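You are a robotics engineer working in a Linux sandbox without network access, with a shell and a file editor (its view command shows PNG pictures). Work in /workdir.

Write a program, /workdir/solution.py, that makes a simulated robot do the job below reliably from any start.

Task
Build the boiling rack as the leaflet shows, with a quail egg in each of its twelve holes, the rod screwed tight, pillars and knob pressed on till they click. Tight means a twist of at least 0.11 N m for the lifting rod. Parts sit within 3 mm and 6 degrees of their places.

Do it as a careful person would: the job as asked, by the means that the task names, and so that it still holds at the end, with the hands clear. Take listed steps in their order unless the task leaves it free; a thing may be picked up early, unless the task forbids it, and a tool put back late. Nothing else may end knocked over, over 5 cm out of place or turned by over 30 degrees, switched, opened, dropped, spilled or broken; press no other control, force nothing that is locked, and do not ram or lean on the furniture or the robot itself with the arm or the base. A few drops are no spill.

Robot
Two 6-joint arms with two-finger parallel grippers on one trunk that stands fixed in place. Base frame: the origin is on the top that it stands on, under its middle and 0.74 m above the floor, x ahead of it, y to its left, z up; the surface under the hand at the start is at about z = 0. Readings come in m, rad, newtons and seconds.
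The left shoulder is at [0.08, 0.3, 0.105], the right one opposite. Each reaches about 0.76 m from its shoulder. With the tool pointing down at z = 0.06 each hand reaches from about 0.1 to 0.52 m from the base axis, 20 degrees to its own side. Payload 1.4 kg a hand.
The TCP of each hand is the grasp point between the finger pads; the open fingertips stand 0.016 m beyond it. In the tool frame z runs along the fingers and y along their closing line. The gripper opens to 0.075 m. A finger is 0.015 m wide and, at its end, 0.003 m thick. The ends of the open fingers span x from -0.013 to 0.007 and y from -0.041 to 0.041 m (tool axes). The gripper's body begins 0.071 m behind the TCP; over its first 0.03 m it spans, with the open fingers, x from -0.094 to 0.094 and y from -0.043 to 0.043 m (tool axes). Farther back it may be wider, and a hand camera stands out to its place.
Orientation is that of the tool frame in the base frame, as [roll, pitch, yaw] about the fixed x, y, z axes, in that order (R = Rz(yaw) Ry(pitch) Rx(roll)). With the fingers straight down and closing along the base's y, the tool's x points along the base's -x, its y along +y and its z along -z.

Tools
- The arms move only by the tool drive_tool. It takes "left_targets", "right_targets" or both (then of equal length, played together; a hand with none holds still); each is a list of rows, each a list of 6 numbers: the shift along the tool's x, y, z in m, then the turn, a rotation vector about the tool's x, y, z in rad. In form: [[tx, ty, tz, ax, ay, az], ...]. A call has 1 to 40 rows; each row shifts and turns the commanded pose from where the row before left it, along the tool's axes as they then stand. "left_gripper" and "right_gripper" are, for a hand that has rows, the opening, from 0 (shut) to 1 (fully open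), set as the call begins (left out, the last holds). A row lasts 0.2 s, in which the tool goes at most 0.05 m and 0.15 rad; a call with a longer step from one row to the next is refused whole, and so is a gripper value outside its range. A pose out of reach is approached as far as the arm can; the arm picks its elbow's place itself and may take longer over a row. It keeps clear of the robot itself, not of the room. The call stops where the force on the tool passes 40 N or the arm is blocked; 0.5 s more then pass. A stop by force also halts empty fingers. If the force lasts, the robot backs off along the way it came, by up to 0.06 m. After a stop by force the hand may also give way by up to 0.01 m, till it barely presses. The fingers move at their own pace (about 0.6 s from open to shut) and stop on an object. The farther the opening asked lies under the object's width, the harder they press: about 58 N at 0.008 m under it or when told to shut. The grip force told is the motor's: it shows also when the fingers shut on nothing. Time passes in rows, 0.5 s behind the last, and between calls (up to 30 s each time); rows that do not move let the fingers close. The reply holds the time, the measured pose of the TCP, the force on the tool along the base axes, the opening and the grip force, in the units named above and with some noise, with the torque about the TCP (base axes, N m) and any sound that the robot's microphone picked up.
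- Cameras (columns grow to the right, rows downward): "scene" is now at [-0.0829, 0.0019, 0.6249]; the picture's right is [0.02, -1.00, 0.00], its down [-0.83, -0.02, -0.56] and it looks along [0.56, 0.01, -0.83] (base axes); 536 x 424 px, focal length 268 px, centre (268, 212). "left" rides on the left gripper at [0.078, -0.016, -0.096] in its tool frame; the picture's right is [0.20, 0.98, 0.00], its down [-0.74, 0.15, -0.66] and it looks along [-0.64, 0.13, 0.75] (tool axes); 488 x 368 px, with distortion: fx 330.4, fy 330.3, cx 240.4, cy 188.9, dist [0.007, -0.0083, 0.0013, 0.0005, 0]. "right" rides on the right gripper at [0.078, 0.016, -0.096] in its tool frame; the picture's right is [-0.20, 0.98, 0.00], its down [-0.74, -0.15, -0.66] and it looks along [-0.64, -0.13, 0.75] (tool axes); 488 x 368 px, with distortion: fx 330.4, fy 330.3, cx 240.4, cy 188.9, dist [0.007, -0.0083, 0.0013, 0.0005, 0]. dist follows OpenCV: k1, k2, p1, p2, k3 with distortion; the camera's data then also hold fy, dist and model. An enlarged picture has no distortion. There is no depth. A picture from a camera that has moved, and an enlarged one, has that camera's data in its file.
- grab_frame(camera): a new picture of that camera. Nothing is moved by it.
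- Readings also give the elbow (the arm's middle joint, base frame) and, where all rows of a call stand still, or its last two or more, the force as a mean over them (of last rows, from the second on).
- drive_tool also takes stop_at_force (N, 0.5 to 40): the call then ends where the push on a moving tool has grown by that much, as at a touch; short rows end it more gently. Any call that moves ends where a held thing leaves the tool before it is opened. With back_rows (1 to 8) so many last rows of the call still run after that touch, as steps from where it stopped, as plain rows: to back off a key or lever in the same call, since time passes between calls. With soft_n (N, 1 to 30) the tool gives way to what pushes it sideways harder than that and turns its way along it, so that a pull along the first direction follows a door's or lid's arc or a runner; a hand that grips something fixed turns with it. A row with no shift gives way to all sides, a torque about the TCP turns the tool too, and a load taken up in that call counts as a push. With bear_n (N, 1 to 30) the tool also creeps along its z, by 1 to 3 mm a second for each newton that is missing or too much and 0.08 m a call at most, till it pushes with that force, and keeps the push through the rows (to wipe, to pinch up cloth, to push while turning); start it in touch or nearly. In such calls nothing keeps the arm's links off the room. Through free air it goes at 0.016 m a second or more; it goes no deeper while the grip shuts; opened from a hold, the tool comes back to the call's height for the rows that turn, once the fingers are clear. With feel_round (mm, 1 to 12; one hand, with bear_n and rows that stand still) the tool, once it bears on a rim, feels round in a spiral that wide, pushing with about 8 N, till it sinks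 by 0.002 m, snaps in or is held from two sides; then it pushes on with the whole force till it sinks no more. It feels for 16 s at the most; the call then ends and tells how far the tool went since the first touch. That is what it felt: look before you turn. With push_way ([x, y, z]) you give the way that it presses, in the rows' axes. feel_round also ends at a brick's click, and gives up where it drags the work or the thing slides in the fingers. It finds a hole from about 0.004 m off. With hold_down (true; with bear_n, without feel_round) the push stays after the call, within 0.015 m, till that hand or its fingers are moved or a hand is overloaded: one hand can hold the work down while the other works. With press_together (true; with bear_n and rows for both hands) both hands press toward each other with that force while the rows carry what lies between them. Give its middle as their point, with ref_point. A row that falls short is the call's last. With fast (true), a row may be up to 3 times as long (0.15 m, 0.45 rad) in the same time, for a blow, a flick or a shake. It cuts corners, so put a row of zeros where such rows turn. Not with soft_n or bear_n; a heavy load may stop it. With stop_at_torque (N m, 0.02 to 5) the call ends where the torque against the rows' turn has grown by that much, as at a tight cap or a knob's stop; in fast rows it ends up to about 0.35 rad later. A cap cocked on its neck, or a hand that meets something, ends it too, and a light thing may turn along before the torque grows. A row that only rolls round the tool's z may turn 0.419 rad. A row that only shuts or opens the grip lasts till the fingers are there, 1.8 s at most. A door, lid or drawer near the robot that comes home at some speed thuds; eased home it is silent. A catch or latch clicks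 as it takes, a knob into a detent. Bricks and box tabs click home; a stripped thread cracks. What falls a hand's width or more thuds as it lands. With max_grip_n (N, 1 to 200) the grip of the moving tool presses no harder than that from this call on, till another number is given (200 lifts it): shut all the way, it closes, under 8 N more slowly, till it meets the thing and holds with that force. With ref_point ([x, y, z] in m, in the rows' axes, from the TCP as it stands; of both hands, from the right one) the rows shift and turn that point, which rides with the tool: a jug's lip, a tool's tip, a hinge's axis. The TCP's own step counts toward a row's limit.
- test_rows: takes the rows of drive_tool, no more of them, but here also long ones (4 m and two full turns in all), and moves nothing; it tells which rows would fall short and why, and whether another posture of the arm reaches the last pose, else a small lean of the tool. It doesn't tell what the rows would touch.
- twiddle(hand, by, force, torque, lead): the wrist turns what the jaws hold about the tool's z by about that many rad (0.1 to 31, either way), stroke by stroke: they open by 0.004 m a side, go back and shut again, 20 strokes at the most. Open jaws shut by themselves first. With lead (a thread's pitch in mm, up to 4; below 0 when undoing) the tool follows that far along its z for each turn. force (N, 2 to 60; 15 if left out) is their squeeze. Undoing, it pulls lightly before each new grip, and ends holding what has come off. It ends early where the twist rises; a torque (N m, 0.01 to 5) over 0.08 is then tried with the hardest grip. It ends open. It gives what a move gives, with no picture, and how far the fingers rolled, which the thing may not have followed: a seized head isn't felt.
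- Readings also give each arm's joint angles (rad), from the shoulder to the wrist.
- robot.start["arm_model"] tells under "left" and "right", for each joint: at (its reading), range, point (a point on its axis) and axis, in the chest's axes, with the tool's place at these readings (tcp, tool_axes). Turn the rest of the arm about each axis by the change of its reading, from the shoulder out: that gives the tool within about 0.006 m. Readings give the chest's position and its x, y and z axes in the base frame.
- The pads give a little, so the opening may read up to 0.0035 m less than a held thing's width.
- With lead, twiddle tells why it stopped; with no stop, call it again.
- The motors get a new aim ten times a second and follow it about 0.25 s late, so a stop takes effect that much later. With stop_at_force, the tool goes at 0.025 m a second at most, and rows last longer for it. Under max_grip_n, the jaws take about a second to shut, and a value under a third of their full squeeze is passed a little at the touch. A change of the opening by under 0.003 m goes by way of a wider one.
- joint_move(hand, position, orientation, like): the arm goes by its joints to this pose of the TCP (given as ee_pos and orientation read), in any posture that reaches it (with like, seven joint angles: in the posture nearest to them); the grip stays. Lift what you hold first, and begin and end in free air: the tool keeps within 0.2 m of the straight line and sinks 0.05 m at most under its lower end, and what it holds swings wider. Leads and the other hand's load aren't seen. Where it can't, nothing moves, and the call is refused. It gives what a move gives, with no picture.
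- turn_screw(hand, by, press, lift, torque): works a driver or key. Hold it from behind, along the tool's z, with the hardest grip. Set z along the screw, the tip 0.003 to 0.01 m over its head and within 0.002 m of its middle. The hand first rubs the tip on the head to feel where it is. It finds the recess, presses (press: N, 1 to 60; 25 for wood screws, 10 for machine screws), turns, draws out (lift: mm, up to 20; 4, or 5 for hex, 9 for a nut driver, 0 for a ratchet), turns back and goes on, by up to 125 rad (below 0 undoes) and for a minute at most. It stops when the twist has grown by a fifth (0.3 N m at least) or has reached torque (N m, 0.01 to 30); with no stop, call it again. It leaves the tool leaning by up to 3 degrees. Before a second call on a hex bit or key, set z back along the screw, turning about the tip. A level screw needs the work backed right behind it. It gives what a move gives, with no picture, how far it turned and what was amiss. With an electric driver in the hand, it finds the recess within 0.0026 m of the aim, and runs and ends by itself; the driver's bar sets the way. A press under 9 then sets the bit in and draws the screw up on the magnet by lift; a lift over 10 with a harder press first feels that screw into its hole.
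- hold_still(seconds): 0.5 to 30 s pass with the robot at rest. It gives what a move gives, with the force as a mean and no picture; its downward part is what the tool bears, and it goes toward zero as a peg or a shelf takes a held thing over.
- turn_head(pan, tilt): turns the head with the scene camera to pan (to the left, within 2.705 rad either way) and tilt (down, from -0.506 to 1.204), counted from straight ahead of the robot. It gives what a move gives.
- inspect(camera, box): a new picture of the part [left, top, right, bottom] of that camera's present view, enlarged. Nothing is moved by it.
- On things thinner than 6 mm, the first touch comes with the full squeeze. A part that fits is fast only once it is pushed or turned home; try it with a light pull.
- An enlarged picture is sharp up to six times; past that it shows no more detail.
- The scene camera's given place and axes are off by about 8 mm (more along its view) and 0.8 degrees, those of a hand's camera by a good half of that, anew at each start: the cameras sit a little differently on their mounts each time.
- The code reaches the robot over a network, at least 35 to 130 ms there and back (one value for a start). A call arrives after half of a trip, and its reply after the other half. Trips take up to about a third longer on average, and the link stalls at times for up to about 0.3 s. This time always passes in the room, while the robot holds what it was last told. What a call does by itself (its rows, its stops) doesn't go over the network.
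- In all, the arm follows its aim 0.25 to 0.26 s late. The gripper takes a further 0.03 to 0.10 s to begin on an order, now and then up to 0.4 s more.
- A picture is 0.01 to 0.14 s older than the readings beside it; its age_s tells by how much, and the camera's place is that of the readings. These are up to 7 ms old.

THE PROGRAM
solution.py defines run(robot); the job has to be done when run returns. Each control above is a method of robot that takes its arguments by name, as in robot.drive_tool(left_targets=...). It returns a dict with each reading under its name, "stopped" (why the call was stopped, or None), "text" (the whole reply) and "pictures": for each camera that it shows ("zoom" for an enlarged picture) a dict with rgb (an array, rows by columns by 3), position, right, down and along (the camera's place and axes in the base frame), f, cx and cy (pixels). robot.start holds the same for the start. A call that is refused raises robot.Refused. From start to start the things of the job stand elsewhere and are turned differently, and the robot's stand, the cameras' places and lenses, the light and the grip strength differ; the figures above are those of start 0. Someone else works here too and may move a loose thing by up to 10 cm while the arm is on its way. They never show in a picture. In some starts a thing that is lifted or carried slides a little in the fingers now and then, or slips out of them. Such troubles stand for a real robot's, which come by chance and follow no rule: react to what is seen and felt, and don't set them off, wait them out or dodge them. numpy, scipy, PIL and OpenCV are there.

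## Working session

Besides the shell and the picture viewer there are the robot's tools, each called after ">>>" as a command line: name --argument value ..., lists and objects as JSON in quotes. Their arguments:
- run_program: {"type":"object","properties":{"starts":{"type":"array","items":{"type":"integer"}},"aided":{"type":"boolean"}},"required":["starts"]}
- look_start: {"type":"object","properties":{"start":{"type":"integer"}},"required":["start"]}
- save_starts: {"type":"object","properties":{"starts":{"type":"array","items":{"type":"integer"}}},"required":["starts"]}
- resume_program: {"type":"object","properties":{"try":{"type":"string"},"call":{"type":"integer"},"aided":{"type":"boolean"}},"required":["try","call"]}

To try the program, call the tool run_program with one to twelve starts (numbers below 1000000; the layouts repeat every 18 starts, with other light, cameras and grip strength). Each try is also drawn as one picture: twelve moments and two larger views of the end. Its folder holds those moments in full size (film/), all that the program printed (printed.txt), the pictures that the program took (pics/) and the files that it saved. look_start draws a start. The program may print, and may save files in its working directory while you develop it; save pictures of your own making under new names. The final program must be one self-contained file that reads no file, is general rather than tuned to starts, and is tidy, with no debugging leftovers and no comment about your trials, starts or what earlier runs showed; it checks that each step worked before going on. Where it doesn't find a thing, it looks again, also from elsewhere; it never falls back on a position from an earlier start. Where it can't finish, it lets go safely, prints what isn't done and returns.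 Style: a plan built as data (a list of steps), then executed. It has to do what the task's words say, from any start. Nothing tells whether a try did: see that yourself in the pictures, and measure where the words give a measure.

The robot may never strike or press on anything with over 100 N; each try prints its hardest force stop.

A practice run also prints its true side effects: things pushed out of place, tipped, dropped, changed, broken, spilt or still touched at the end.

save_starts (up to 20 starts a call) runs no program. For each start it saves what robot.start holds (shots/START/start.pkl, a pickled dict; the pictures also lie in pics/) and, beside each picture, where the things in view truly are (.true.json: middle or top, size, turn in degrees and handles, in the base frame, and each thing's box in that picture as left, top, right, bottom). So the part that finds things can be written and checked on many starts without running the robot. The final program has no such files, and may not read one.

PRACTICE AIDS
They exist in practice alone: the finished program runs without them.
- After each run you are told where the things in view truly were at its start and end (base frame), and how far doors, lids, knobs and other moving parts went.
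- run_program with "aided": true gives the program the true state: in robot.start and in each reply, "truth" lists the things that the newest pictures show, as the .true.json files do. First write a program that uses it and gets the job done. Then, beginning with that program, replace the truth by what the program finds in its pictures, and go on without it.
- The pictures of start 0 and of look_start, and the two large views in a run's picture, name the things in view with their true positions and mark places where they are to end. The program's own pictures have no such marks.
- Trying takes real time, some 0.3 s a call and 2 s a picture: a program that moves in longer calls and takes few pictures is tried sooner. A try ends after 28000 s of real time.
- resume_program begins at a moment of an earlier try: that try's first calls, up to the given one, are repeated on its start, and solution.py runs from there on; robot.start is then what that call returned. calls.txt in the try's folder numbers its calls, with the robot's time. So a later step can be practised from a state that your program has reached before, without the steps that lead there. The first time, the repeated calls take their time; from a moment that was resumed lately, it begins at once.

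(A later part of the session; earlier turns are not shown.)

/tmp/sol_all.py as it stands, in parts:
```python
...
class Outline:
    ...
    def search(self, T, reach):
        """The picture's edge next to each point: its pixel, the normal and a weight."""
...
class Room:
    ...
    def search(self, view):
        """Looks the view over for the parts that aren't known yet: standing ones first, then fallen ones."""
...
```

```bash
cd /workdir && cat src/70_*.py
```

```text
# ---------------------------------------------------------------- picking up and carrying

class Grip:
    """How a kind of part is handled. Lengths are given in mm.

    height: where it is pinched, over its foot; depth: that point on the tool's z; gap: the air on each side
    between the open fingers; mouth: how high over its seat it first touches; play: how far off it may be there.
    """

    def __init__(self, height, depth, width, gap, force, mouth, play):
        self.height, self.pinch, self.width, self.force = height * MM, UP * depth * MM, width * MM, force
        self.opening, self.mouth, self.play = (width + 2 * gap) * MM, mouth * MM, play * MM
        self.rise = max(mouth + 10, 22) * MM

    def tool(self, T, yaw, lean):
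        return T @ tool_pose(UP * self.height, yaw, lean, self.pinch)


GRIPS = {
    PILLAR: Grip(35, 11.5, 14, 8, 200, 10, 0.8),
    EGG: Grip(19, 9.5, 27, 5, 9, 1, 1.0),
    TIER: Grip(10.5, 9, 24, 8, 200, 10, 1.0),
    ROD: Grip(78, 10, 24, 9, 200, 66, 0.8),
    KNOB: Grip(18.5, 7, 32, 7, 200, 10, 0.8),
}
YAWS = around(24)
LEANS = np.array([0, 6, 12, -8, 18, 24, -16, 30, 36, 42, 48]) * DEG
LEANS_WHEN_FALLEN = np.outer([90, 75, 62, 54, 48, 42, 36, 28, 18, 105], [-1, 1]).ravel() * DEG
LIFT = 22 * MM  # frees a part from its cup or peg

Carry = namedtuple("Carry", "cost thing arm yaw lean goal", defaults=[None] * 5)


def posture_costs(room, arm, thing, T, lean, rise, spare=0.0):
    """For each of YAWS, counted about the thing's axis: how awkward it is to hold it at T so, with this lean.

    The hand has to get higher by rise, even if the grip turns out to lean less by the angle spare.
    """
    grip, cloud = GRIPS[thing.shape], room.obstacles(but=[thing])
    offset = cloud - apply(T, UP * grip.height)
    cloud = cloud[(offset[:, 2] > -5 * MM) | (norm(offset[:, :2], axis=1) > 0.05)]
    costs = np.full(len(YAWS), np.inf)
    if lean < -22 * DEG and room.base in room.near(T[:3, 3], 0):
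        return costs  # the hand's camera would not see the rack
    for i, yaw in enumerate(YAWS):
        poses = [moved(grip.tool(T, yaw, lean), UP * rise * part) for part in (1, 0.5, 0)]
        aside = abs(arm.bearings(poses[0])[1])
        slant = np.pi - tilt(poses[0])
        fair = aside < 2 and abs(poses[0][2, 1]) < 0.2 and slant < 1.15
        high = arm.solve(arm.leaning(poses[0], -spare), 0.02) if fair else None
        low = None if high is None else arm.solve(poses[-1])
        if low is not None:
            gap = min(clearance(arm, tool, grip.opening, cloud) for tool in poses)
            leeway = min(arm.leeway(high) + spare, arm.leeway(low), (low[2] - 0.3) / 3)
            costs[i] = ((max(0.012 - gap, 0) / 0.0035) ** 2 + room.risk(apply(poses[-1], HAND_CORNERS)) + 1.5 * slant
                        + 12 * max(0.14 - leeway, 0) + 0.2 * aside ** 2 + 2 * arm.reach(T[:3, 3]))
    return costs


def plan_carry(room, thing, goals, rise):
    """The best way to carry a thing to one of the goals."""
    best = Carry(np.inf)
    turns = np.subtract.outer(range(len(YAWS)), range(len(YAWS)))
    barred = np.where((turns % (len(YAWS) // 3) > 0) & (thing.shape is TIER), np.inf, 0)
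    for lean in LEANS_WHEN_FALLEN if thing.fallen else LEANS:
        for arm in room.arms:
            least = 2 * min(arm.reach(goal[:3, 3]) for goal in goals) + 1.5 * abs(lean) * (not thing.fallen)
            if least + 2 * arm.reach(thing.middle) > best.cost:
                continue
            taking = posture_costs(room, arm, thing, thing.T, lean, LIFT, 2 * DEG)
            for goal in goals if taking.min() + least < best.cost else []:
                total = (barred + posture_costs(room, arm, thing, goal, lean, rise, 4.5 * DEG)).min(1) + taking
                if total.min() < best.cost:
                    best = Carry(total.min(), thing, arm, YAWS[total.argmin()], lean, goal)
    dbg("plan", thing.shape.name, thing.middle, best.cost, *([best.arm.name, np.array([best.yaw, best.lean]) / DEG, best.goal[:3, 3]] if best.arm else []))
    return best


def plan_route(room, thing, goal):
    """The next carry on a thing's way to goal. A part that can't go straight there gets a new grip on the table."""
    direct = plan_carry(room, thing, [goal], GRIPS[thing.shape].rise)
    if direct.cost < 5 or thing.shape is TIER:
        return direct
    giver, taker = room.nearer_arm(thing.middle), room.nearer_arm(goal[:3, 3])
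    spots = distinct([(-(giver.reach(spot) - 0.28) ** 2 - (taker.reach(spot) - 0.28) ** 2, pose(spot))
                      for spot in room.bare_spots()], 0.05)[:6]
    options = [(direct.cost, direct)]
    if spots and thing.shape in (PILLAR, KNOB):
        stand = plan_carry(room, thing, spots, LIFT)
        onward = plan_carry(room, Thing(thing.shape, stand.goal), [goal], LIFT) if stand.arm else stand
        options.append((stand.cost + onward.cost, stand))
    if spots and thing.fallen:
        inward = [heading(taker.points[0] - spot[:3, 3]) for spot in spots]
        lay = plan_carry(room, thing, [spot @ lying(thing.shape, bearing + turn) for spot, bearing in
                                       zip(spots[:3], inward) for turn in (-1.4, 1.4)], LIFT)
        options.append((lay.cost + 12, lay))
    return min(options, key=lambda option: option[0])[1]


def see(room, arm, thing, T, span, tip=0.0):
    """The pose of a thing near T, as the hand's camera sees it. tip is how far it may be expected to tilt."""
    shape, middle = thing.shape, Thing(thing.shape, T).middle
    view = arm.look() if shape is TIER else arm.look(middle, max(0.42 * shape.height, shape.radius) + span + 4 * MM)
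    covers = room.covers(middle, but=[thing])
    if shape is TIER:
        T = plate_guesses(view, T, 0.02)[0] if span > 10 * MM else T
        T = Fit([view], shape, T, slack(0.01, 0.01, 0.05, 0.1), covers, 4 * MM).T
        fit = Fit([view], shape, T, slack(0.01, 0.01, 0.05, 0.1), covers, 1 * MM)
    else:
        fit = locate(view, shape, T, span, slack(span, span, tip * (shape is not EGG), 0.09 * (tilt(T) > 1)), covers)
    dbg("see", shape.name, "share", fit.share, fit.count, "agree", fit.agreement(), "off", between(T, fit.T) * [1e3, 1e3, 1e3, 57.3, 57.3, 57.3], "pinch", apply(inv(arm.T) @ fit.T, UP * GRIPS[shape].height) / MM)
    if fit.share + fit.agreement() < (0.85 if shape is EGG and span > 5 * MM else 0.62) or fit.count < 25:
        raise Trouble(f"the {shape.name} isn't where it should be")
    if shape is EGG and thing.speckles:
        T, agreement = thing.speckles.match(view, fit.T)
        T, agreement = thing.speckles.match(view, Fit([view], EGG, T, slack(span, span), covers, 0.6 * MM).T)
        dbg("speckles", tilt(T) / DEG, agreement)
        return T if agreement > 0.5 else fit.T
    if shape is EGG and span < 5 * MM:
        thing.speckles = Speckles(view, fit.T)
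    return fit.T


def close_in(room, arm, thing, seen, tolerance):
    """Centres the open fingers on a thing that was seen at this pose. Returns its pose as last seen."""
    grip = GRIPS[thing.shape]
    for tries in range(12):
        seen = see(room, arm, thing, seen, 4 * MM)
        shift = apply(seen, UP * grip.height) - apply(arm.T, grip.pinch)
        dbg("pick error", shift @ arm.T[:3, :3] / MM)
        if np.all(abs(shift @ arm.T[:3, :3]) < np.array(tolerance) * MM * (1 + tries / 10)):
            return seen
        if norm(shift) > 6 * MM:
            arm.glide(moved(arm.T, shift))
        else:
            arm.nudge(shift)
    raise Trouble(f"the fingers can't be centred on the {thing.shape.name}")


def grasp(room, arm, thing, seen, tolerance):
    thing.T = close_in(room, arm, thing, seen, tolerance)
    arm.rest(4, opening=0, max_grip_n=GRIPS[thing.shape].force)
    dbg("gripped", arm.width / MM, arm.read("finger_force"))
    arm.load = thing
    thing.attach(arm)


def approach(room, arm, thing, yaw, lean):
    """Brings the open fingers round a thing, after a look at it from above. Returns its pose as seen."""
    grip = GRIPS[thing.shape]
    for other in room.arms:
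        if other is not arm:
            park(room, other)
    above = UP * (0.018 if thing.shape is ROD else thing.shape.height - grip.height + 0.03)
    q = arm.solve_leaning(moved(grip.tool(thing.T, yaw, lean), above))
    if q is None:
        raise Trouble(f"the {thing.shape.name} is out of reach")
    travel(room, arm, q, grip.opening + 0.015)
    seen = see(room, arm, thing, thing.T, 14 * MM)
    arm.glide(grip.tool(seen, yaw, lean), opening=grip.opening)
    return seen


def pick(room, arm, thing, yaw, lean):
    thing.speckles = None
    seen = approach(room, arm, thing, yaw, lean)
    grasp(room, arm, thing, seen, (1.5, 0.6 if thing.shape is EGG else 0.9, 1.3))
    thing.taken_from = thing.T
    arm.glide(moved(arm.T, UP * LIFT))
    see_load(room, arm)


def holds(arm):
    return arm.load is not None and arm.width > GRIPS[arm.load.shape].width - 7 * MM


def see_load(room, arm):
    """Measures how the held part sits in the fingers."""
    if not holds(arm):
        raise Trouble(f"the {arm.load.shape.name} isn't in the hand")
    arm.load.T = see(room, arm, arm.load, arm.load.T, 4 * MM, 0.02)


def carry(room, arm, goal, rise):
    """Takes the held part to this height over goal."""
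    thing = arm.load
    up = thing.local[:3, 2]
    lean, yaw = np.arctan2(-up[0], -up[2]), heading(thing.local[1]) - np.pi / 2
    costs = posture_costs(room, arm, thing, goal @ pose(turn=UP * yaw), lean, rise)
    every = len(YAWS) // 3 if thing.shape is TIER else 1
    for turn in YAWS[::every][np.argsort(costs[::every])][:np.sum(costs[::every] < 14)]:
        q = arm.solve(moved(goal @ pose(turn=UP * turn), UP * rise) @ inv(thing.local), 0.02)
        if q is not None:
            travel(room, arm, q)
            return see_load(room, arm)
    raise Trouble(f"the {thing.shape.name} can't be brought to its place as it is held")


def release(arm, carrier=None):
    thing, arm.load = arm.load, None
    thing.attach(carrier)
    arm.rest(3, opening=GRIPS[thing.shape].opening)


def draw_back(arm, rise):
    path = [arm.solve_leaning(moved(arm.T, UP * rise * part)) for part in (0.3, 0.6, 1)]
    arm.drive([q for q in path if q is not None], 0.015)


def set_down(room, arm, goal):
    """Sets the held part on the table."""
    thing = arm.load
    carry(room, arm, goal, LIFT)
    righted = moved(thing.T, goal[:3, 3] - thing.T[:3, 3], np.cross(thing.T[:3, 2], goal[:3, 2]))
    arm.glide(moved(righted, -UP * 3 * MM) @ inv(thing.local), 0.006)
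    release(arm)
    thing.T = moved(goal, (thing.T[:3, 3] - goal[:3, 3]) * [1, 1, 0])
    draw_back(arm, 0.04)


# ---------------------------------------------------------------- fitting parts to the rack

def track_rack(room, arm, rough=False):
    """Notes where the rack stands, by the hand's camera. Returns the motion that sets the hand's pose right."""
    view = arm.look()
    told, before = view.T, room.base.T
    if not sight_plate(room, arm, room.top_plate, view, rough):
        raise Trouble("the rack isn't where it was")
    room.base.T = levelled(told @ inv(view.T) @ before, BASE_TOP)
    return room.base.T @ inv(before) @ view.T @ inv(told)


def off_seat(room, arm, seat):
    """The shift and turn that would take the held part to its seat, a pose in the base's frame."""
    thing = arm.load
    if not holds(arm):
        raise Trouble(f"the {thing.shape.name} isn't in the hand")
    if thing.shape is TIER:  # it fills the view of the hand's camera
        T, room.base.T = room.see_plate(thing), room.see_plate(room.base)
    else:
        T = track_rack(room, arm) @ thing.T
    goal = room.base.T @ seat
    spin = wrapped(3 * (heading(goal[:, 0]) - heading(T[:, 0]))) / 3 * (thing.shape is TIER)
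    return goal[:3, 3] - T[:3, 3], np.cross(T[:3, 2], UP) + UP * spin


def line_up(room, arm, seat):
    """Brings the held part upright and just over the mouth of its seat. Returns the air that is left."""
    thing, grip = arm.load, GRIPS[arm.load.shape]
    for tries in range(20):
        shift, turn = off_seat(room, arm, seat)
        aside, ease = norm(shift[:2]), 1 + tries / 15
        air = -shift[2] - grip.mouth - norm(turn[:2]) * thing.shape.radius
        dbg("line up", shift[:2] / MM, "air", air / MM, "turn", turn / DEG)
        straight = norm(turn) < (0.7 if thing.shape is TIER else 1.6) * DEG * ease
        if aside < grip.play * ease and air < (5 if straight else -4) * MM:
            return air
        shift[2] = np.clip(air, 2 * MM + min(aside / 2, 2 * MM), 4 * MM) - air
        if not straight or norm(shift) > 5 * MM:
            arm.glide(moved(thing.T, shift, turn) @ inv(thing.local))
        else:
            arm.nudge(shift)
    raise Trouble(f"the {thing.shape.name} can't be lined up")


def set_in(room, arm, seat):
    """Sets the held part into the mouth of its seat, shaking it a little. Returns how far it has yet to sink."""
    grip = GRIPS[arm.load.shape]
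    inside = max(grip.mouth - 3 * MM, 1.2 * MM)
    for attempt in range(5):
        depth = line_up(room, arm, seat) + arm.slop + 1.5 * MM
        arm.step(arm.T[:3, 3] - arm.pose_at(arm.aim)[:3, 3] - UP * depth, [UP * 3 * MM, *(0.7 * SHIVER)])
        for _ in range(3):
            shift, turn = off_seat(room, arm, seat)
            dbg("set in", shift / MM, "turn", turn / DEG, "lag", arm.lag / MM, "slop", arm.slop / MM)
            if -shift[2] < inside:
                return -shift[2]
            arm.step(shift * [1, 1, 0] - UP * 2.5 * MM, (0.8 + 0.15 * attempt) * SHIVER)
        arm.glide(moved(arm.T, UP * 6 * MM))
        see_load(room, arm)
    raise Trouble(f"the {arm.load.shape.name} doesn't go into its place")


def leave(room, arm, seat):
    """Lets go of a part that sits in its seat."""
    thing = arm.load
    release(arm, room.base)
    seen, thing.local = thing.T, seat
    seen = see(room, arm, thing, seen, 4 * MM)
    dbg("LEFT", thing.shape.name, between(track_rack(room, arm) @ seen, thing.T)[:3] / MM, dbg_truth(room, thing.middle))


def press_on(room, arm, seat):
    """Presses the held part home till it clicks."""
    arm.sounds = []
    for push in [set_in(room, arm, seat)] + [5 * MM] * 9:
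        if arm.heard("snap", "click"):
            break
        arm.step(-UP * push, 0.3 * SHIVER[3:])
        dbg("press", arm.read("ft_force"), arm.lag / MM)
    arm.relax()
    if not arm.heard("snap", "click") and norm(off_seat(room, arm, seat)[0]) > 1.2 * MM:
        raise Trouble(f"the {arm.load.shape.name} doesn't click")
    dbg("PRESSED", *[x * 1000 for x in off_seat(room, arm, seat)])
    leave(room, arm, seat)
    draw_back(arm, 0.035)


def lay_egg(room, arm, seat):
    """Stands the held egg in its hole, and sets it right again if it leans when let go."""
    egg = arm.load
    for tries in range(4):
        set_in(room, arm, seat)
        release(arm, room.base)
        seen, egg.local = egg.T, seat
        seen = see(room, arm, egg, seen, 4 * MM)
        dbg("EGG LEFT", tilt(seen) / DEG, dbg_truth(room, egg.middle, "fresh"))
        if tilt(seen) < (3.8 + 0.4 * tries) * DEG or tries == 3:
            return draw_back(arm, 0.035)
        grasp(room, arm, egg, seen, (2, 1.5, 2))
        arm.glide(moved(arm.T, UP * 6 * MM))
        see_load(room, arm)


def lay_tier(room, arm, seat):
    """Lowers the held tier over the pillars' pins."""
    left = set_in(room, arm, seat)
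    for _ in range(4):
        arm.step(-UP * max(left, 2 * MM), 0.5 * SHIVER)
        shift, turn = off_seat(room, arm, seat)
        left = -shift[2]
        dbg("TIER", shift / MM, turn / DEG)
        if left < 1.5 * MM and norm(turn[:2]) < 1.2 * DEG:
            leave(room, arm, seat)
            return draw_back(arm, 0.03)
    raise Trouble("the upper tier doesn't sink onto the pillars")


def set_rod(room, arm, seat):
    """Slides the held rod down through the hub, onto the stud."""
    left = set_in(room, arm, seat)
    for _ in range(14):
        arm.step(-UP * np.clip(left - THREAD, 3 * MM, 10 * MM), 0.3 * SHIVER)
        left = -off_seat(room, arm, seat)[0][2]
        dbg("rod left", left / MM, "lag", arm.lag / MM, "slop", arm.slop / MM)
        if left < THREAD + 1.2 * MM:
            arm.relax()
            release(arm, room.base)
            return arm.rest(opening=0.06)
        if arm.lag > arm.slop + 18 * MM:
            break
    arm.glide(moved(arm.T, UP * (GRIPS[ROD].rise - left)), 0.006)
    raise Trouble("the rod sticks on its way down")


# ---------------------------------------------------------------- screwing the rod tight

def plan_stroke(room, rod):
    """The longest clockwise stroke on the rod: the arm, its yaw at the start, its lean and the angle."""
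    best = (0,)
    for lean in LEANS:
        for arm in room.arms:
            easy = posture_costs(room, arm, rod, moved(rod.T, -UP * 4 * MM), lean, 12 * MM) < 3.5 + 1.5 * abs(lean)
            for first in range(len(YAWS)):
                steps = np.argmin(np.roll(easy, -first - 1)[::-1]) - 1
                merit = steps * (1 - abs(lean)) * (1 - arm.reach(rod.middle))
                if merit > best[0]:
                    best = merit, arm, YAWS[first], lean, steps * YAWS[1]
    if not best[0]:
        raise Trouble("no hand can turn the rod")
    dbg("stroke", best[1].name, np.array(best[2:]) / DEG)
    return best[1:]


def swing(arm, start, centre, angles, **options):
    """Swings the tool from the pose start through these angles, clockwise round the upright through centre."""
    path = [arm.solve(turned_about(centre, -angle) @ start, 0.005) for angle in angles]
    if any(q is None for q in path):
        raise Trouble(f"the {arm.name} hand can't reach round the rod")
    return arm.drive(path, **options)


def swung(arm, start, span):
    """How far the tool has come in a clockwise stroke by span from the pose start."""
    return span / 2 - wrapped(heading(arm.T[:, 1]) - heading(start[:, 1]) + span / 2)


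def twist(arm):
    """The torque against a clockwise turn about the upright, from the wrist's last joint."""
    return arm.read("torque") @ arm.T[:3, 2] / arm.T[2, 2]


def stroke(room, arm, span, twists):
    """Turns the held rod by span, bearing down on it. Tells whether it got tight.

    The last part of the thread goes in short turns. The rod is tight once the twist has grown well past
    what the task asks and the whole rack begins to follow. twists gathers what it takes to run free.
    """
    centre, start = arm.load.middle, moved(arm.T, -UP * (arm.slop + 4 * MM))
    thread_left = -off_seat(room, arm, pose())[0][2] / PITCH * 2 * np.pi
    angles = list(np.linspace(0, span, round(span / (7.5 * DEG)) + 1)[1:])
    while angles:
        before, angle = room.base.T, angles.pop(0)
        swing(arm, start, centre, [angle])
        track_rack(room, arm, rough=True)
        follows = between(before, room.base.T)[5] < -2 * DEG
        growth = twist(arm) - np.median(twists)
        dbg("fine", angle / DEG, "left", thread_left / DEG, "twist", twist(arm), "growth", growth, "rack", between(before, room.base.T)[5] / DEG, "lag", arm.lag / MM)
        if follows and (growth > 1.3 * TIGHT or arm.lag > arm.slop + 16 * MM) or growth > 3.5 * TIGHT:
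            if thread_left - angle > 3 * np.pi:
                raise Trouble("the rod jams before it is home")
            return True
        start = moved(start, -UP * 5 * MM * follows)
        free = [each for each in angles if each < thread_left - 110 * DEG]
        if free and growth < TIGHT and not follows:
            if swing(arm, start, centre, free, stop_at_torque=0.25):
                twists.append(twist(arm))
            angles = [each for each in angles if each > swung(arm, start, span) + 4 * DEG]
    return False


def screw_tight(room):
    rod, grip = room.all_of(ROD)[0], GRIPS[ROD]
    rod.T = pose(rod.T[:3, 3])
    arm, yaw, lean, span = plan_stroke(room, rod)
    seen, twists = approach(room, arm, rod, yaw, lean), [0.1]
    for _ in range(int(2 * THREAD / PITCH * 2 * np.pi / span)):
        grasp(room, arm, rod, seen, (2, 1.3, 2.5))
        try:
            tight = stroke(room, arm, span, twists)
        finally:
            arm.relax()
            release(arm, room.base)
        if tight:
            collar = apply(track_rack(room, arm) @ see(room, arm, rod, pose(rod.T[:3, 3]), 4 * MM), UP * grip.height)
            rod.T = levelled(pose(collar), BASE_TOP)
            dbg("TIGHT", rod.local[:3, 3] / MM, arm.sounds)
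            return arm.rest(opening=0.06)
        seen = pose(apply(rod.T, UP * grip.height) - UP * grip.height)
        start = grip.tool(seen, yaw, lean)
        back = swung(arm, start, span)
        swing(arm, start, seen[:3, 3], np.linspace(back, 0, int(abs(back) / 0.14) + 2)[1:])
    raise Trouble("the rod doesn't get tight")
```

```bash
cd /workdir && cat src/80_*.py; cat tools/sub.py; ls tools
```

```text
# ---------------------------------------------------------------- the plan

def prepare(room):
    """Clears the head camera's view, surveys the table and calibrates the arms."""
    for posture in (PARKED, LOOKOUTS[0]):
        for arm in room.arms:
            arm.drive([arm.aim + [0, -0.15, -0.05, 0, 0, 0], posture])
        if room.level():
            break
    else:
        raise Trouble("the rack's two plates aren't both in sight")
    room.survey()
    look_elsewhere(room)
    for arm in room.arms:
        if not arm.calibrated:
            calibrate(room, arm)


def choose(room, shape, seat):
    """The next carry toward a seat. The parts of the nearer arm are kept for the seats that are far off."""
    things, goal = room.loose(shape), room.base.T @ seat
    later = [apply(room.base.T, place) for place in EGG_PLACES if room.vacant(pose(place))] if shape is EGG else []
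    places = [goal[:3, 3]] + [place for place in later if norm(place - goal[:3, 3]) > 0.01]
    if not things:
        raise Trouble(f"no {shape.name} is in sight")
    stretch = np.array([[min(arm.reach(thing.middle) ** 6 + (arm.reach(place) + place[2]) ** 6 for arm in room.arms)
                         for thing in things] for place in places])
    stretch[linear_sum_assignment(stretch)] = 0
    best = Carry(np.inf)
    for index in np.argsort(stretch[0]):
        best = min(best, plan_route(room, things[index], goal), key=lambda option: option.cost)
        if best.cost < 3.5:
            break
    if best.cost > 25:
        raise Trouble(f"no hand can take the {shape.name} to its place")
    return best


def fetch(room, shape, seat):
    """Takes a part of this shape in hand, so that it can be set in this seat. Returns the arm."""
    for _ in range(5):
        way = choose(room, shape, seat)
        pick(room, way.arm, way.thing, way.yaw, way.lean)
        if norm(way.goal - room.base.T @ seat) < 1e-6:
            return way.arm
        set_down(room, way.arm, way.goal)
    raise Trouble(f"no grip suits the {shape.name}")


def mount(room, shape, holder, places, fit):
    """Fits a part of this shape at each of the holder's places that is still vacant, the farthest first."""
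    while True:
        frame = inv(room.base.T) @ room.all_of(holder)[0].T
        seats = [frame @ pose(place) for place in places if room.vacant(frame @ pose(place))]
        if not seats:
            return
        seat = max(seats, key=lambda seat: min(arm.reach(apply(room.base.T, seat[:3, 3])) for arm in room.arms))
        arm = next((arm for arm in room.arms if arm.load), None) or fetch(room, shape, seat)
        carry(room, arm, room.base.T @ seat, GRIPS[shape].rise)
        fit(room, arm, seat)
        dbg("MOUNTED", shape.name, dbg_save(room))


def stand_clear(room):
    """Takes the hands out of the way. A hand keeps a part that it still holds."""
    for arm in room.arms:
        arm.rest()
        arm.aim = arm.joints if arm.lag < 0 else arm.aim
        if arm.load and not holds(arm):
            release(arm)
        if abs(arm.aim - PARKED).max() > 0.05:
            draw_back(arm, 0.035)
            park(room, arm)


def take_stock(room):
    """After a trouble: finds the rack and all loose parts anew."""
    stand_clear(room)
    room.refresh()
    look_elsewhere(room)


PLAN = [
    ("look the table over", prepare, ()),
    ("press the three pillars onto the base", mount, (PILLAR, BASE, PEG_PLACES, press_on)),
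    ("stand six eggs in the base", mount, (EGG, BASE, EGG_SEATS, lay_egg)),
    ("lay the upper tier on the pillars", mount, (TIER, BASE, [TIER_SEAT], lay_tier)),
    ("set the rod through the hub", mount, (ROD, BASE, [np.zeros(3)], set_rod)),
    ("screw the rod tight", screw_tight, ()),
    ("stand six eggs in the upper tier", mount, (EGG, TIER, EGG_SEATS, lay_egg)),
    ("press the knob onto the rod", mount, (KNOB, ROD, [KNOB_SEAT], press_on)),
]


def carry_out(room, words, action, arguments):
    """Does one step of the plan, and tries again as long as there is hope. Tells whether it got done."""
    troubles = []
    while troubles.count(len(room.mounted())) < 5:
        try:
            if troubles and action is not prepare:
                take_stock(room)
            action(room, *arguments)
            return True
        except (Trouble, room.robot.Refused) as trouble:
            print(f"Trouble in the step '{words}': {trouble}")
            troubles.append(len(room.mounted()))
    return False


def run(robot):
    room, todo = Room(robot), list(PLAN)
    while todo and carry_out(room, *todo[0]):
        print(f"Done: {todo.pop(0)[0]}")
        dbg("saved", dbg_save(room))
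    try:
        for arm in room.arms:
            if holds(arm):
                set_down(room, arm, arm.load.taken_from)
        stand_clear(room)
    except (Trouble, robot.Refused) as trouble:
        print(f"The hands aren't clear: {trouble}")
    for words, _, _ in todo:
        print(f"Not done: {words}")
def sub(fn,a,b,n=1):
    fn='/workdir/'+(fn if '/' in fn else 'src/'+[f for f in __import__('os').listdir('/workdir/src') if f.startswith(fn)][0])
    s=open(fn).read(); assert a in s,(fn,a); open(fn,'w').write(s.replace(a,b) if n==0 else s.replace(a,b,n))
def cut(fn,a,b,new):
    fn='/workdir/'+(fn if '/' in fn else 'src/'+[f for f in __import__('os').listdir('/workdir/src') if f.startswith(fn)][0])
    s=open(fn).read(); i=s.index(a); j=s.index(b,i+1) if b else len(s); open(fn,'w').write(s[:i]+new+s[j:])
brief.py
build.sh
cases.py
changes.py
data0.py
dev.py
dry.py
embed.py
fit0.py
kin0.py
logwrap.py
mont.py
mosaic.py
pic.py
plates.py
refine.py
replay.py
seatstats.py
show.sh
stats.py
sub.py
survey.py
truthroom.py
```

```bash
cd /workdir && cat tools/cases.py tools/pic.py tools/plates.py tools/show.sh; sed -n 1,200p tools/logwrap.py
```

```text
exec(open('/workdir/tools/dev.py').read())
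class _A(Arm):
    def __init__(s,side,T,w): s.side,s._T,s._w=side,T,w
    T=property(lambda s:s._T); width=property(lambda s:s._w)
def covers_of(c): return [Thing(globals()[d[0]],d[1]).cover() if len(d)==2 else _A(*d).cover() for d in c['covers']]
def cases(pattern,key='case',want=lambda c:True):
    for d in sorted(glob.glob(f'/workdir/runs/{pattern}*')):
        L=pickle.load(open(d+'/log.pkl','rb'))
        fs=[f for f in sorted(glob.glob(d+'/pics/*.png'),key=lambda f:int(os.path.basename(f).split('_')[0])) if not os.path.basename(f).startswith('000')]
        calls=[i for i,l in enumerate(L) if i and l[2]['pictures']]
        for i,f in zip(calls,fs[len(fs)-len(calls):]):
            name,k,r=L[i]
            if key in r:
                c=dict(r[key],id=f"{d.split('start')[-1]}:{i}",cam=k['camera'],truth=r.get('truth'))
                if want(c):
                    p=dict(next(iter(r['pictures'].values())),rgb=cv2.imread(f)[:,:,::-1].copy())
                    c['view']=View(k['camera'],p,c['viewT']); c['shape']=globals()[c['shape']]
                    yield c
# pic.py COLS SCALE RUN START:CALL ... : the pictures taken at these calls
import sys,glob,pickle,os,cv2,numpy as np
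cols,scale,run=int(sys.argv[1]),float(sys.argv[2]),sys.argv[3]; cache={}; ims=[]
def files(s):
    if s not in cache:
        d=f'/workdir/runs/{run}_start{s}'; L=pickle.load(open(d+'/log.pkl','rb'))
        fs=[f for f in sorted(glob.glob(d+'/pics/*.png'),key=lambda f:int(os.path.basename(f).split('_')[0])) if not os.path.basename(f).startswith('000')]
        calls=[i for i,l in enumerate(L) if i and l[2]['pictures']]; cache[s]=dict(zip(calls,fs[len(fs)-len(calls):])),L
    return cache[s]
for a in sys.argv[4:]:
    s,c=a.rstrip('r').split(':'); F,L=files(s); c=max(k for k in F if k<=int(c)); im=cv2.resize(cv2.imread(F[c]),None,fx=scale,fy=scale,interpolation=cv2.INTER_AREA if scale<1 else cv2.INTER_CUBIC)
    if 'fit' in L[c][2] and not a.endswith('r'):
        for p,ok in zip(*L[c][2]['fit']): cv2.circle(im,tuple(np.round(((p+.5)*scale-.5)*8).astype(int)),6,(0,255,0) if ok else (255,0,255),-1,cv2.LINE_AA,3)
    cv2.putText(im,f'{s}:{c}',(4,14),0,0.5,(0,255,255),1); ims.append(im)
h=max(i.shape[0] for i in ims);w=max(i.shape[1] for i in ims); W=np.zeros((h*((len(ims)+cols-1)//cols),w*cols,3),np.uint8)
for k,im in enumerate(ims): W[k//cols*h:k//cols*h+im.shape[0],k%cols*w:k%cols*w+im.shape[1]]=im
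cv2.imwrite('/tmp/m.png',W)
# plates.py RUN S:CALL ... : plate fits drawn
exec(open('/workdir/tools/cases.py').read())
def platefit(c):
    view,covers,guess,shape=c['view'],covers_of(c),c['T'],c['shape']
    if c['rough']:
        guess = plate_guesses(view, guess, 0.07, (0.9, 0.95, 1, 1.05, 1.1))[0]
        guess = Fit([view], shape, guess, slack(0.03, 0.03, 0.12, 0.12), covers, 6 * MM).T
    guess = Fit([view], shape, guess, slack(0.01, 0.01, 0.03, 0.03), covers, 5 * MM).T
    return Fit([view], shape, guess, slack(0.01, 0.01, 0.03, 0.03), covers, 1.5 * MM)
def drawn(c,fit,s=0.9):
    im=cv2.resize(c['view'].rgb,None,fx=s,fy=s,interpolation=cv2.INTER_AREA if s<1 else cv2.INTER_CUBIC)
    for p,ok in zip(fit.pixels(fit.T),fit.matched): cv2.circle(im,tuple(np.round(((p+.5)*s-.5)*8).astype(int)),6,(0,255,0) if ok else (255,0,255),-1,cv2.LINE_AA,3)
    cv2.putText(im,c['id'],(4,14),0,0.5,(255,255,0),1); return im
if __name__=='__main__' and len(sys.argv)>2:
    ims=[]
    for a in sys.argv[2:]:
        for c in cases(f"{sys.argv[1]}_start{a.split(':')[0]}",'plate',lambda c:c['id']==a):
            f=platefit(c); print(a,'%.2f'%f.share,f.count); ims.append(drawn(c,f))
    sheet(ims,3)
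#!/bin/bash
# show.sh RUN FROM TO : log lines between two call numbers
awk -v a=$2 -v b=$3 '{ if (match($0,/^ +\[?[0-9]+[: ]/)) { s=substr($0,RSTART,RLENGTH); gsub(/[^0-9]/,"",s); n=s+0 } if (n>=a && n<=b) print }' /workdir/runs/$1/printed.txt | grep -v "${4:-candidate}" | tr -s ' ' | cut -c1-${5:-175}


# ---- development only
import pickle as _pickle, time as _time, traceback as _tb
np.set_printoptions(suppress=True, precision=2, linewidth=200)
class _Logged:
    def __init__(self, robot):
        self._robot, self.start, self.Refused, self.log = robot, robot.start, robot.Refused, []
        self.truth = robot.start.get("truth")
        self.log.append(("start", {}, robot.start))
    def __getattr__(self, name):
        def call(**k):
            r = getattr(self._robot, name)(**k)
            d = dict(r); d["pictures"] = {c: {a: b for a, b in p.items() if a != "rgb"} for c, p in r.get("pictures", {}).items()}
            self.log.append((name, k, d))
            self.truth = r.get("truth") or self.truth
            odd = [l for l in r["text"].split("\n") if not l.startswith(("t:", "left_", "right_", "chest", "head", "taken", "left joints allow", "right joints allow")) and "an f, cx" not in l]
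            if odd: print(f"   [{len(self.log)-1} {name}]", " | ".join(odd)[:400])
            return r
        return call
_run = run
def run(robot):
    global _R
    _R = r = _Logged(robot); t = _time.time(); c = _time.process_time()
    try:
        _run(r)
    except Exception:
        print(_tb.format_exc())
    _pickle.dump(r.log, open("log.pkl", "wb"))
    print("real", round(_time.time() - t), "cpu", round(_time.process_time() - c), "calls", len(r.log) - 1)
    print(" " * 3000)
def dbg(*a):
    print(f"  {len(_R.log)-1}:", *[round(float(x), 3) if isinstance(x, (float, np.floating)) else x for x in a])
import io as _io, base64 as _b64, zlib as _zlib
_SHAPES = {k: v for k, v in list(globals().items()) if isinstance(v, (Turned, Plate))}
_CLASSES = {k: v for k, v in list(globals().items()) if isinstance(v, type) and v.__module__ == Room.__module__}
class _P(_pickle.Pickler):
    def persistent_id(self, o):
        if isinstance(o, _Logged): return "robot"
        if isinstance(o, (Turned, Plate)): return next(k for k, v in _SHAPES.items() if v is o)
        if isinstance(o, type) and _CLASSES.get(o.__name__) is o: return o.__name__
def dbg_save(room, extra=None):
    for k in ("smooth", "blueness", "greyness", "edge_maps", "wood"): room.wide.__dict__.pop(k, None)
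    for t in room.things: t.last_seen = None
    f = _io.BytesIO(); _P(f).dump((room, extra))
    open(f"state_{len(_R.log) - 1}.bin", "wb").write(_zlib.compress(f.getvalue()))
def dbg_load(robot):
    class U(_pickle.Unpickler):
        def persistent_load(s, k): return robot if k == "robot" else globals()[k]
    room, extra = U(_io.BytesIO(_zlib.decompress(_b64.b64decode(_STATE)))).load()
    now = robot.start
    robot.start = _pickle.loads(_zlib.decompress(_b64.b64decode(_START)))
    robot.log[0] = ("start", {}, robot.start)
    for arm in room.arms:
        arm.__dict__ = {**Arm(robot, arm.name).__dict__, **arm.__dict__}
    room.__dict__ = {**Room(robot).__dict__, **room.__dict__}
    return room, extra
def dbg_truth(room, point, name=""):
    ts = [t for t in _R.truth or [] if name in t["name"]]
    if ts:
        t = min(ts, key=lambda t: norm(np.array(t["centre"]) - point))
        extra = ""
        if "fresh" in t["name"]:
            a = abs(t["tilt"] - 90) * DEG; b = np.arange(0, 40) * DEG; lean = np.hypot(a, b)
            extra = "LEAN %.0f" % (lean[np.argmin(abs(34 * np.cos(lean) + 27 * (np.sin(a) + np.sin(b)) - np.diff(t["foot_top_z"])[0] / MM))] / DEG)
        dbg("TRUTH", t["name"], t["centre"], "yaw", t["yaw"], "tilt", t.get("tilt"), t.get("foot_top_z"), extra)
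def dbg_force(arm, tag):
    dbg(tag, "F", arm.read("ft_force"), "M", arm.read("torque"), "pos", arm.T[:3, 3] / MM, "lag", between(arm.T, arm.pose_at(arm.aim)) * [1e3, 1e3, 1e3, 57.3, 57.3, 57.3], "w", arm.width / MM)
def _name(shape): return next(k for k, v in _SHAPES.items() if v is shape)
_tc, _ac, _locate, _sight = Thing.cover, Arm.cover, locate, sight_plate
def _thing_cover(self, *a):
    f = _tc(self, *a); f.desc = (_name(self.shape), self.T); return f
def _arm_cover(self, *a):
    f = _ac(self, *a); f.desc = (self.side, self.T, self.width); return f
Thing.cover, Arm.cover = _thing_cover, _arm_cover
def locate(view, shape, T, span, give, covers=(), **k):
    fit = _locate(view, shape, T, span, give, covers, **k)
    _R.log[-1][2]["case"] = dict(viewT=view.T, shape=_name(shape), T=T, span=span, give=give, covers=[c.desc for c in covers], fitT=fit.T)
    if fit.outlines: _R.log[-1][2]["fit"] = fit.pixels(fit.T).astype(np.float32), fit.matched
    return fit
def sight_plate(room, arm, plate, view, rough=False):
    _R.log[-1][2]["plate"] = dict(viewT=view.T, shape=_name(plate.shape), T=plate.T, rough=rough, covers=[c.desc for c in room.covers(plate.middle, but=[plate])])
    return _sight(room, arm, plate, view, rough)
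```

```bash
cd /workdir && export OMP_NUM_THREADS=1 && cat tools/dev.py && python3 - <<'E'
import re,glob,numpy as np,collections
D=collections.defaultdict(list)
for f in glob.glob('runs/021_*/printed.txt'):
    for l in open(f):
        m=re.search(r'(\d+): see (\w+(?: tier)?) share ([\d.]+) (\d+) agree ([-\d.]+)',l)
        if m: D[m[2]].append((float(m[3])+float(m[5]),f.split('start')[1].split('/')[0]+':'+m[1]))
for k,v in D.items():
    a=np.array([x[0] for x in v]); print(k,len(a),np.percentile(a,[0,1,3,10,25,50,75]).round(2),[ (round(x[0],2),x[1]) for x in sorted(v)[:14]])
E
```

```text
import sys,glob,pickle,os
import numpy as np, cv2
_src=''.join(open(f).read() for f in sorted(glob.glob('/workdir/src/[0-9]*.py')))
open('/tmp/sol_all.py','w').write(_src)
exec(compile(_src,'/tmp/sol_all.py','exec'))
np.set_printoptions(suppress=True,precision=3,linewidth=200)
def load(run):
    L=pickle.load(open(f'/workdir/runs/{run}/log.pkl','rb'))
    fs=[f for f in sorted(glob.glob(f'/workdir/runs/{run}/pics/*.png'),key=lambda f:int(os.path.basename(f).split('_')[0])) if not os.path.basename(f).startswith('000')]
    out=[];last=L[0][2]
    n=sum(len(l[2]['pictures']) for l in L[1:]); fs=fs[len(fs)-n:]
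    for call,(name,k,r,*_) in enumerate(L[1:],1):
        if 'left_ee_pos' in r: last=r
        for c,p in r['pictures'].items():
            p=dict(p); p['file']=fs[len(out)]; p['rgb']=cv2.imread(p['file'])[:,:,::-1].copy(); p['cam']=k['camera']; p['call']=call; p['zoom']=c=='zoom'; p['read']=last; p['truth']=r.get('truth'); p['name']=os.path.basename(p['file'])[:-4]
            out.append(p)
    return L,out
def draw(fit,size=420,pad=14):
    ims=[];i=0
    for o in fit.outlines:
        u=o.pixels(fit.T); m=fit.matched[i:i+len(u)]; i+=len(u)
        c=(u.min(0)+u.max(0))/2; h=(u.max(0)-u.min(0)).max()/2+pad; s=size/2/h
        im=cv2.warpAffine(o.view.rgb,np.array([[s,0,size/2-s*c[0]],[0,s,size/2-s*c[1]]]),(size,size),flags=cv2.INTER_CUBIC)
        for p,ok in zip((u-c)*s+size/2,m): cv2.circle(im,tuple(np.round(p*8).astype(int)),6,(0,255,0) if ok else (255,0,255),-1,cv2.LINE_AA,3)
        ims.append(im)
    return ims
def sheet(ims,cols,fn='/tmp/m.png'):
    h=max(i.shape[0] for i in ims);w=max(i.shape[1] for i in ims); W=np.zeros((h*((len(ims)+cols-1)//cols),w*cols,3),np.uint8)
    for k,im in enumerate(ims): W[k//cols*h:k//cols*h+im.shape[0],k%cols*w:k%cols*w+im.shape[1]]=im
    cv2.imwrite(fn,W[:,:,::-1])
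def dbg(*a): print("  ",*[round(float(x),3) if isinstance(x,(float,np.floating)) else x for x in a])
import zlib,io
class FakeRobot:
    def __init__(s,start): s.start=start
def state(run,call=None):
    fs=sorted(glob.glob(f'/workdir/runs/{run}/**/state_*.bin',recursive=True),key=lambda f:int(f.split('_')[-1][:-4]))
    f=[f for f in fs if call is None or int(f.split('_')[-1][:-4])<=call][-1]
    L=pickle.load(open(f'/workdir/runs/{run}/log.pkl','rb')); rb=FakeRobot(L[0][2])
    class U(pickle.Unpickler):
        def persistent_load(s,k): return rb if k=='robot' else globals()[k]
    return U(io.BytesIO(zlib.decompress(open(f,'rb').read()))).load()[0]
class Replay:
    """plays the logged replies back in order, so that the program can be rerun offline"""
    class Refused(Exception): pass
    def __init__(s,run,first=0):
        s.L,P=load(run); s.start=s.L[0][2]; s.i=first; it=iter(P)
        for name,k,r,*_ in s.L[1:]:
            for c in r['pictures']: r['pictures'][c]=next(it)
    def __getattr__(s,name):
        def call(**k):
            s.i+=1
            if s.i>=len(s.L) or s.L[s.i][0]!=name: raise SystemExit(f'replay ends at {s.i}: {name}')
            return s.L[s.i][2]
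        return call
def dbg_save(*a): pass
if os.path.exists('/tmp/m.png'): os.remove('/tmp/m.png')
pillar 285 [0.34 0.6  0.66 0.82 0.94 1.13 1.26] [(0.34, '40:271'), (0.52, '52:191'), (0.59, '53:108'), (0.6, '53:157'), (0.63, '53:106'), (0.63, '53:210'), (0.64, '40:180'), (0.65, '53:208'), (0.66, '39:285'), (0.66, '40:182'), (0.68, '39:281'), (0.69, '39:283'), (0.69, '53:204'), (0.7, '53:206')]
egg 822 [0.71 1.11 1.18 1.26 1.35 1.43 1.51] [(0.71, '44:684'), (0.73, '44:682'), (0.86, '47:284'), (0.97, '39:386'), (1.03, '44:866'), (1.09, '39:455'), (1.11, '44:1063'), (1.11, '44:1105'), (1.11, '53:721'), (1.12, '39:375'), (1.13, '48:277'), (1.13, '39:387'), (1.14, '39:389'), (1.14, '39:391')]
upper tier 68 [0.02 0.14 0.37 1.43 1.5  1.63 1.69] [(0.02, '44:368'), (0.2, '46:370'), (0.36, '55:463'), (1.39, '50:395'), (1.4, '53:477'), (1.42, '50:373'), (1.43, '47:356'), (1.44, '46:428'), (1.44, '47:390'), (1.45, '48:330'), (1.45, '48:346'), (1.45, '53:467'), (1.47, '38:380'), (1.48, '38:346')]
rod 306 [0.59 0.8  0.83 0.98 1.16 1.26 1.32] [(0.59, '44:440'), (0.76, '39:506'), (0.78, '39:504'), (0.8, '38:387'), (0.8, '44:476'), (0.82, '53:482'), (0.82, '39:502'), (0.82, '44:472'), (0.83, '53:494'), (0.83, '44:474'), (0.84, '53:484'), (0.85, '53:490'), (0.87, '53:488'), (0.87, '55:625')]
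knob 46 [0.97 1.01 1.06 1.11 1.19 1.27 1.36] [(0.97, '38:747'), (1.05, '38:778'), (1.07, '51:818'), (1.1, '38:745'), (1.1, '46:807'), (1.12, '51:820'), (1.15, '51:843'), (1.16, '46:853'), (1.17, '39:940'), (1.17, '46:811'), (1.17, '39:942'), (1.19, '46:815'), (1.2, '46:809'), (1.2, '47:768')]
```

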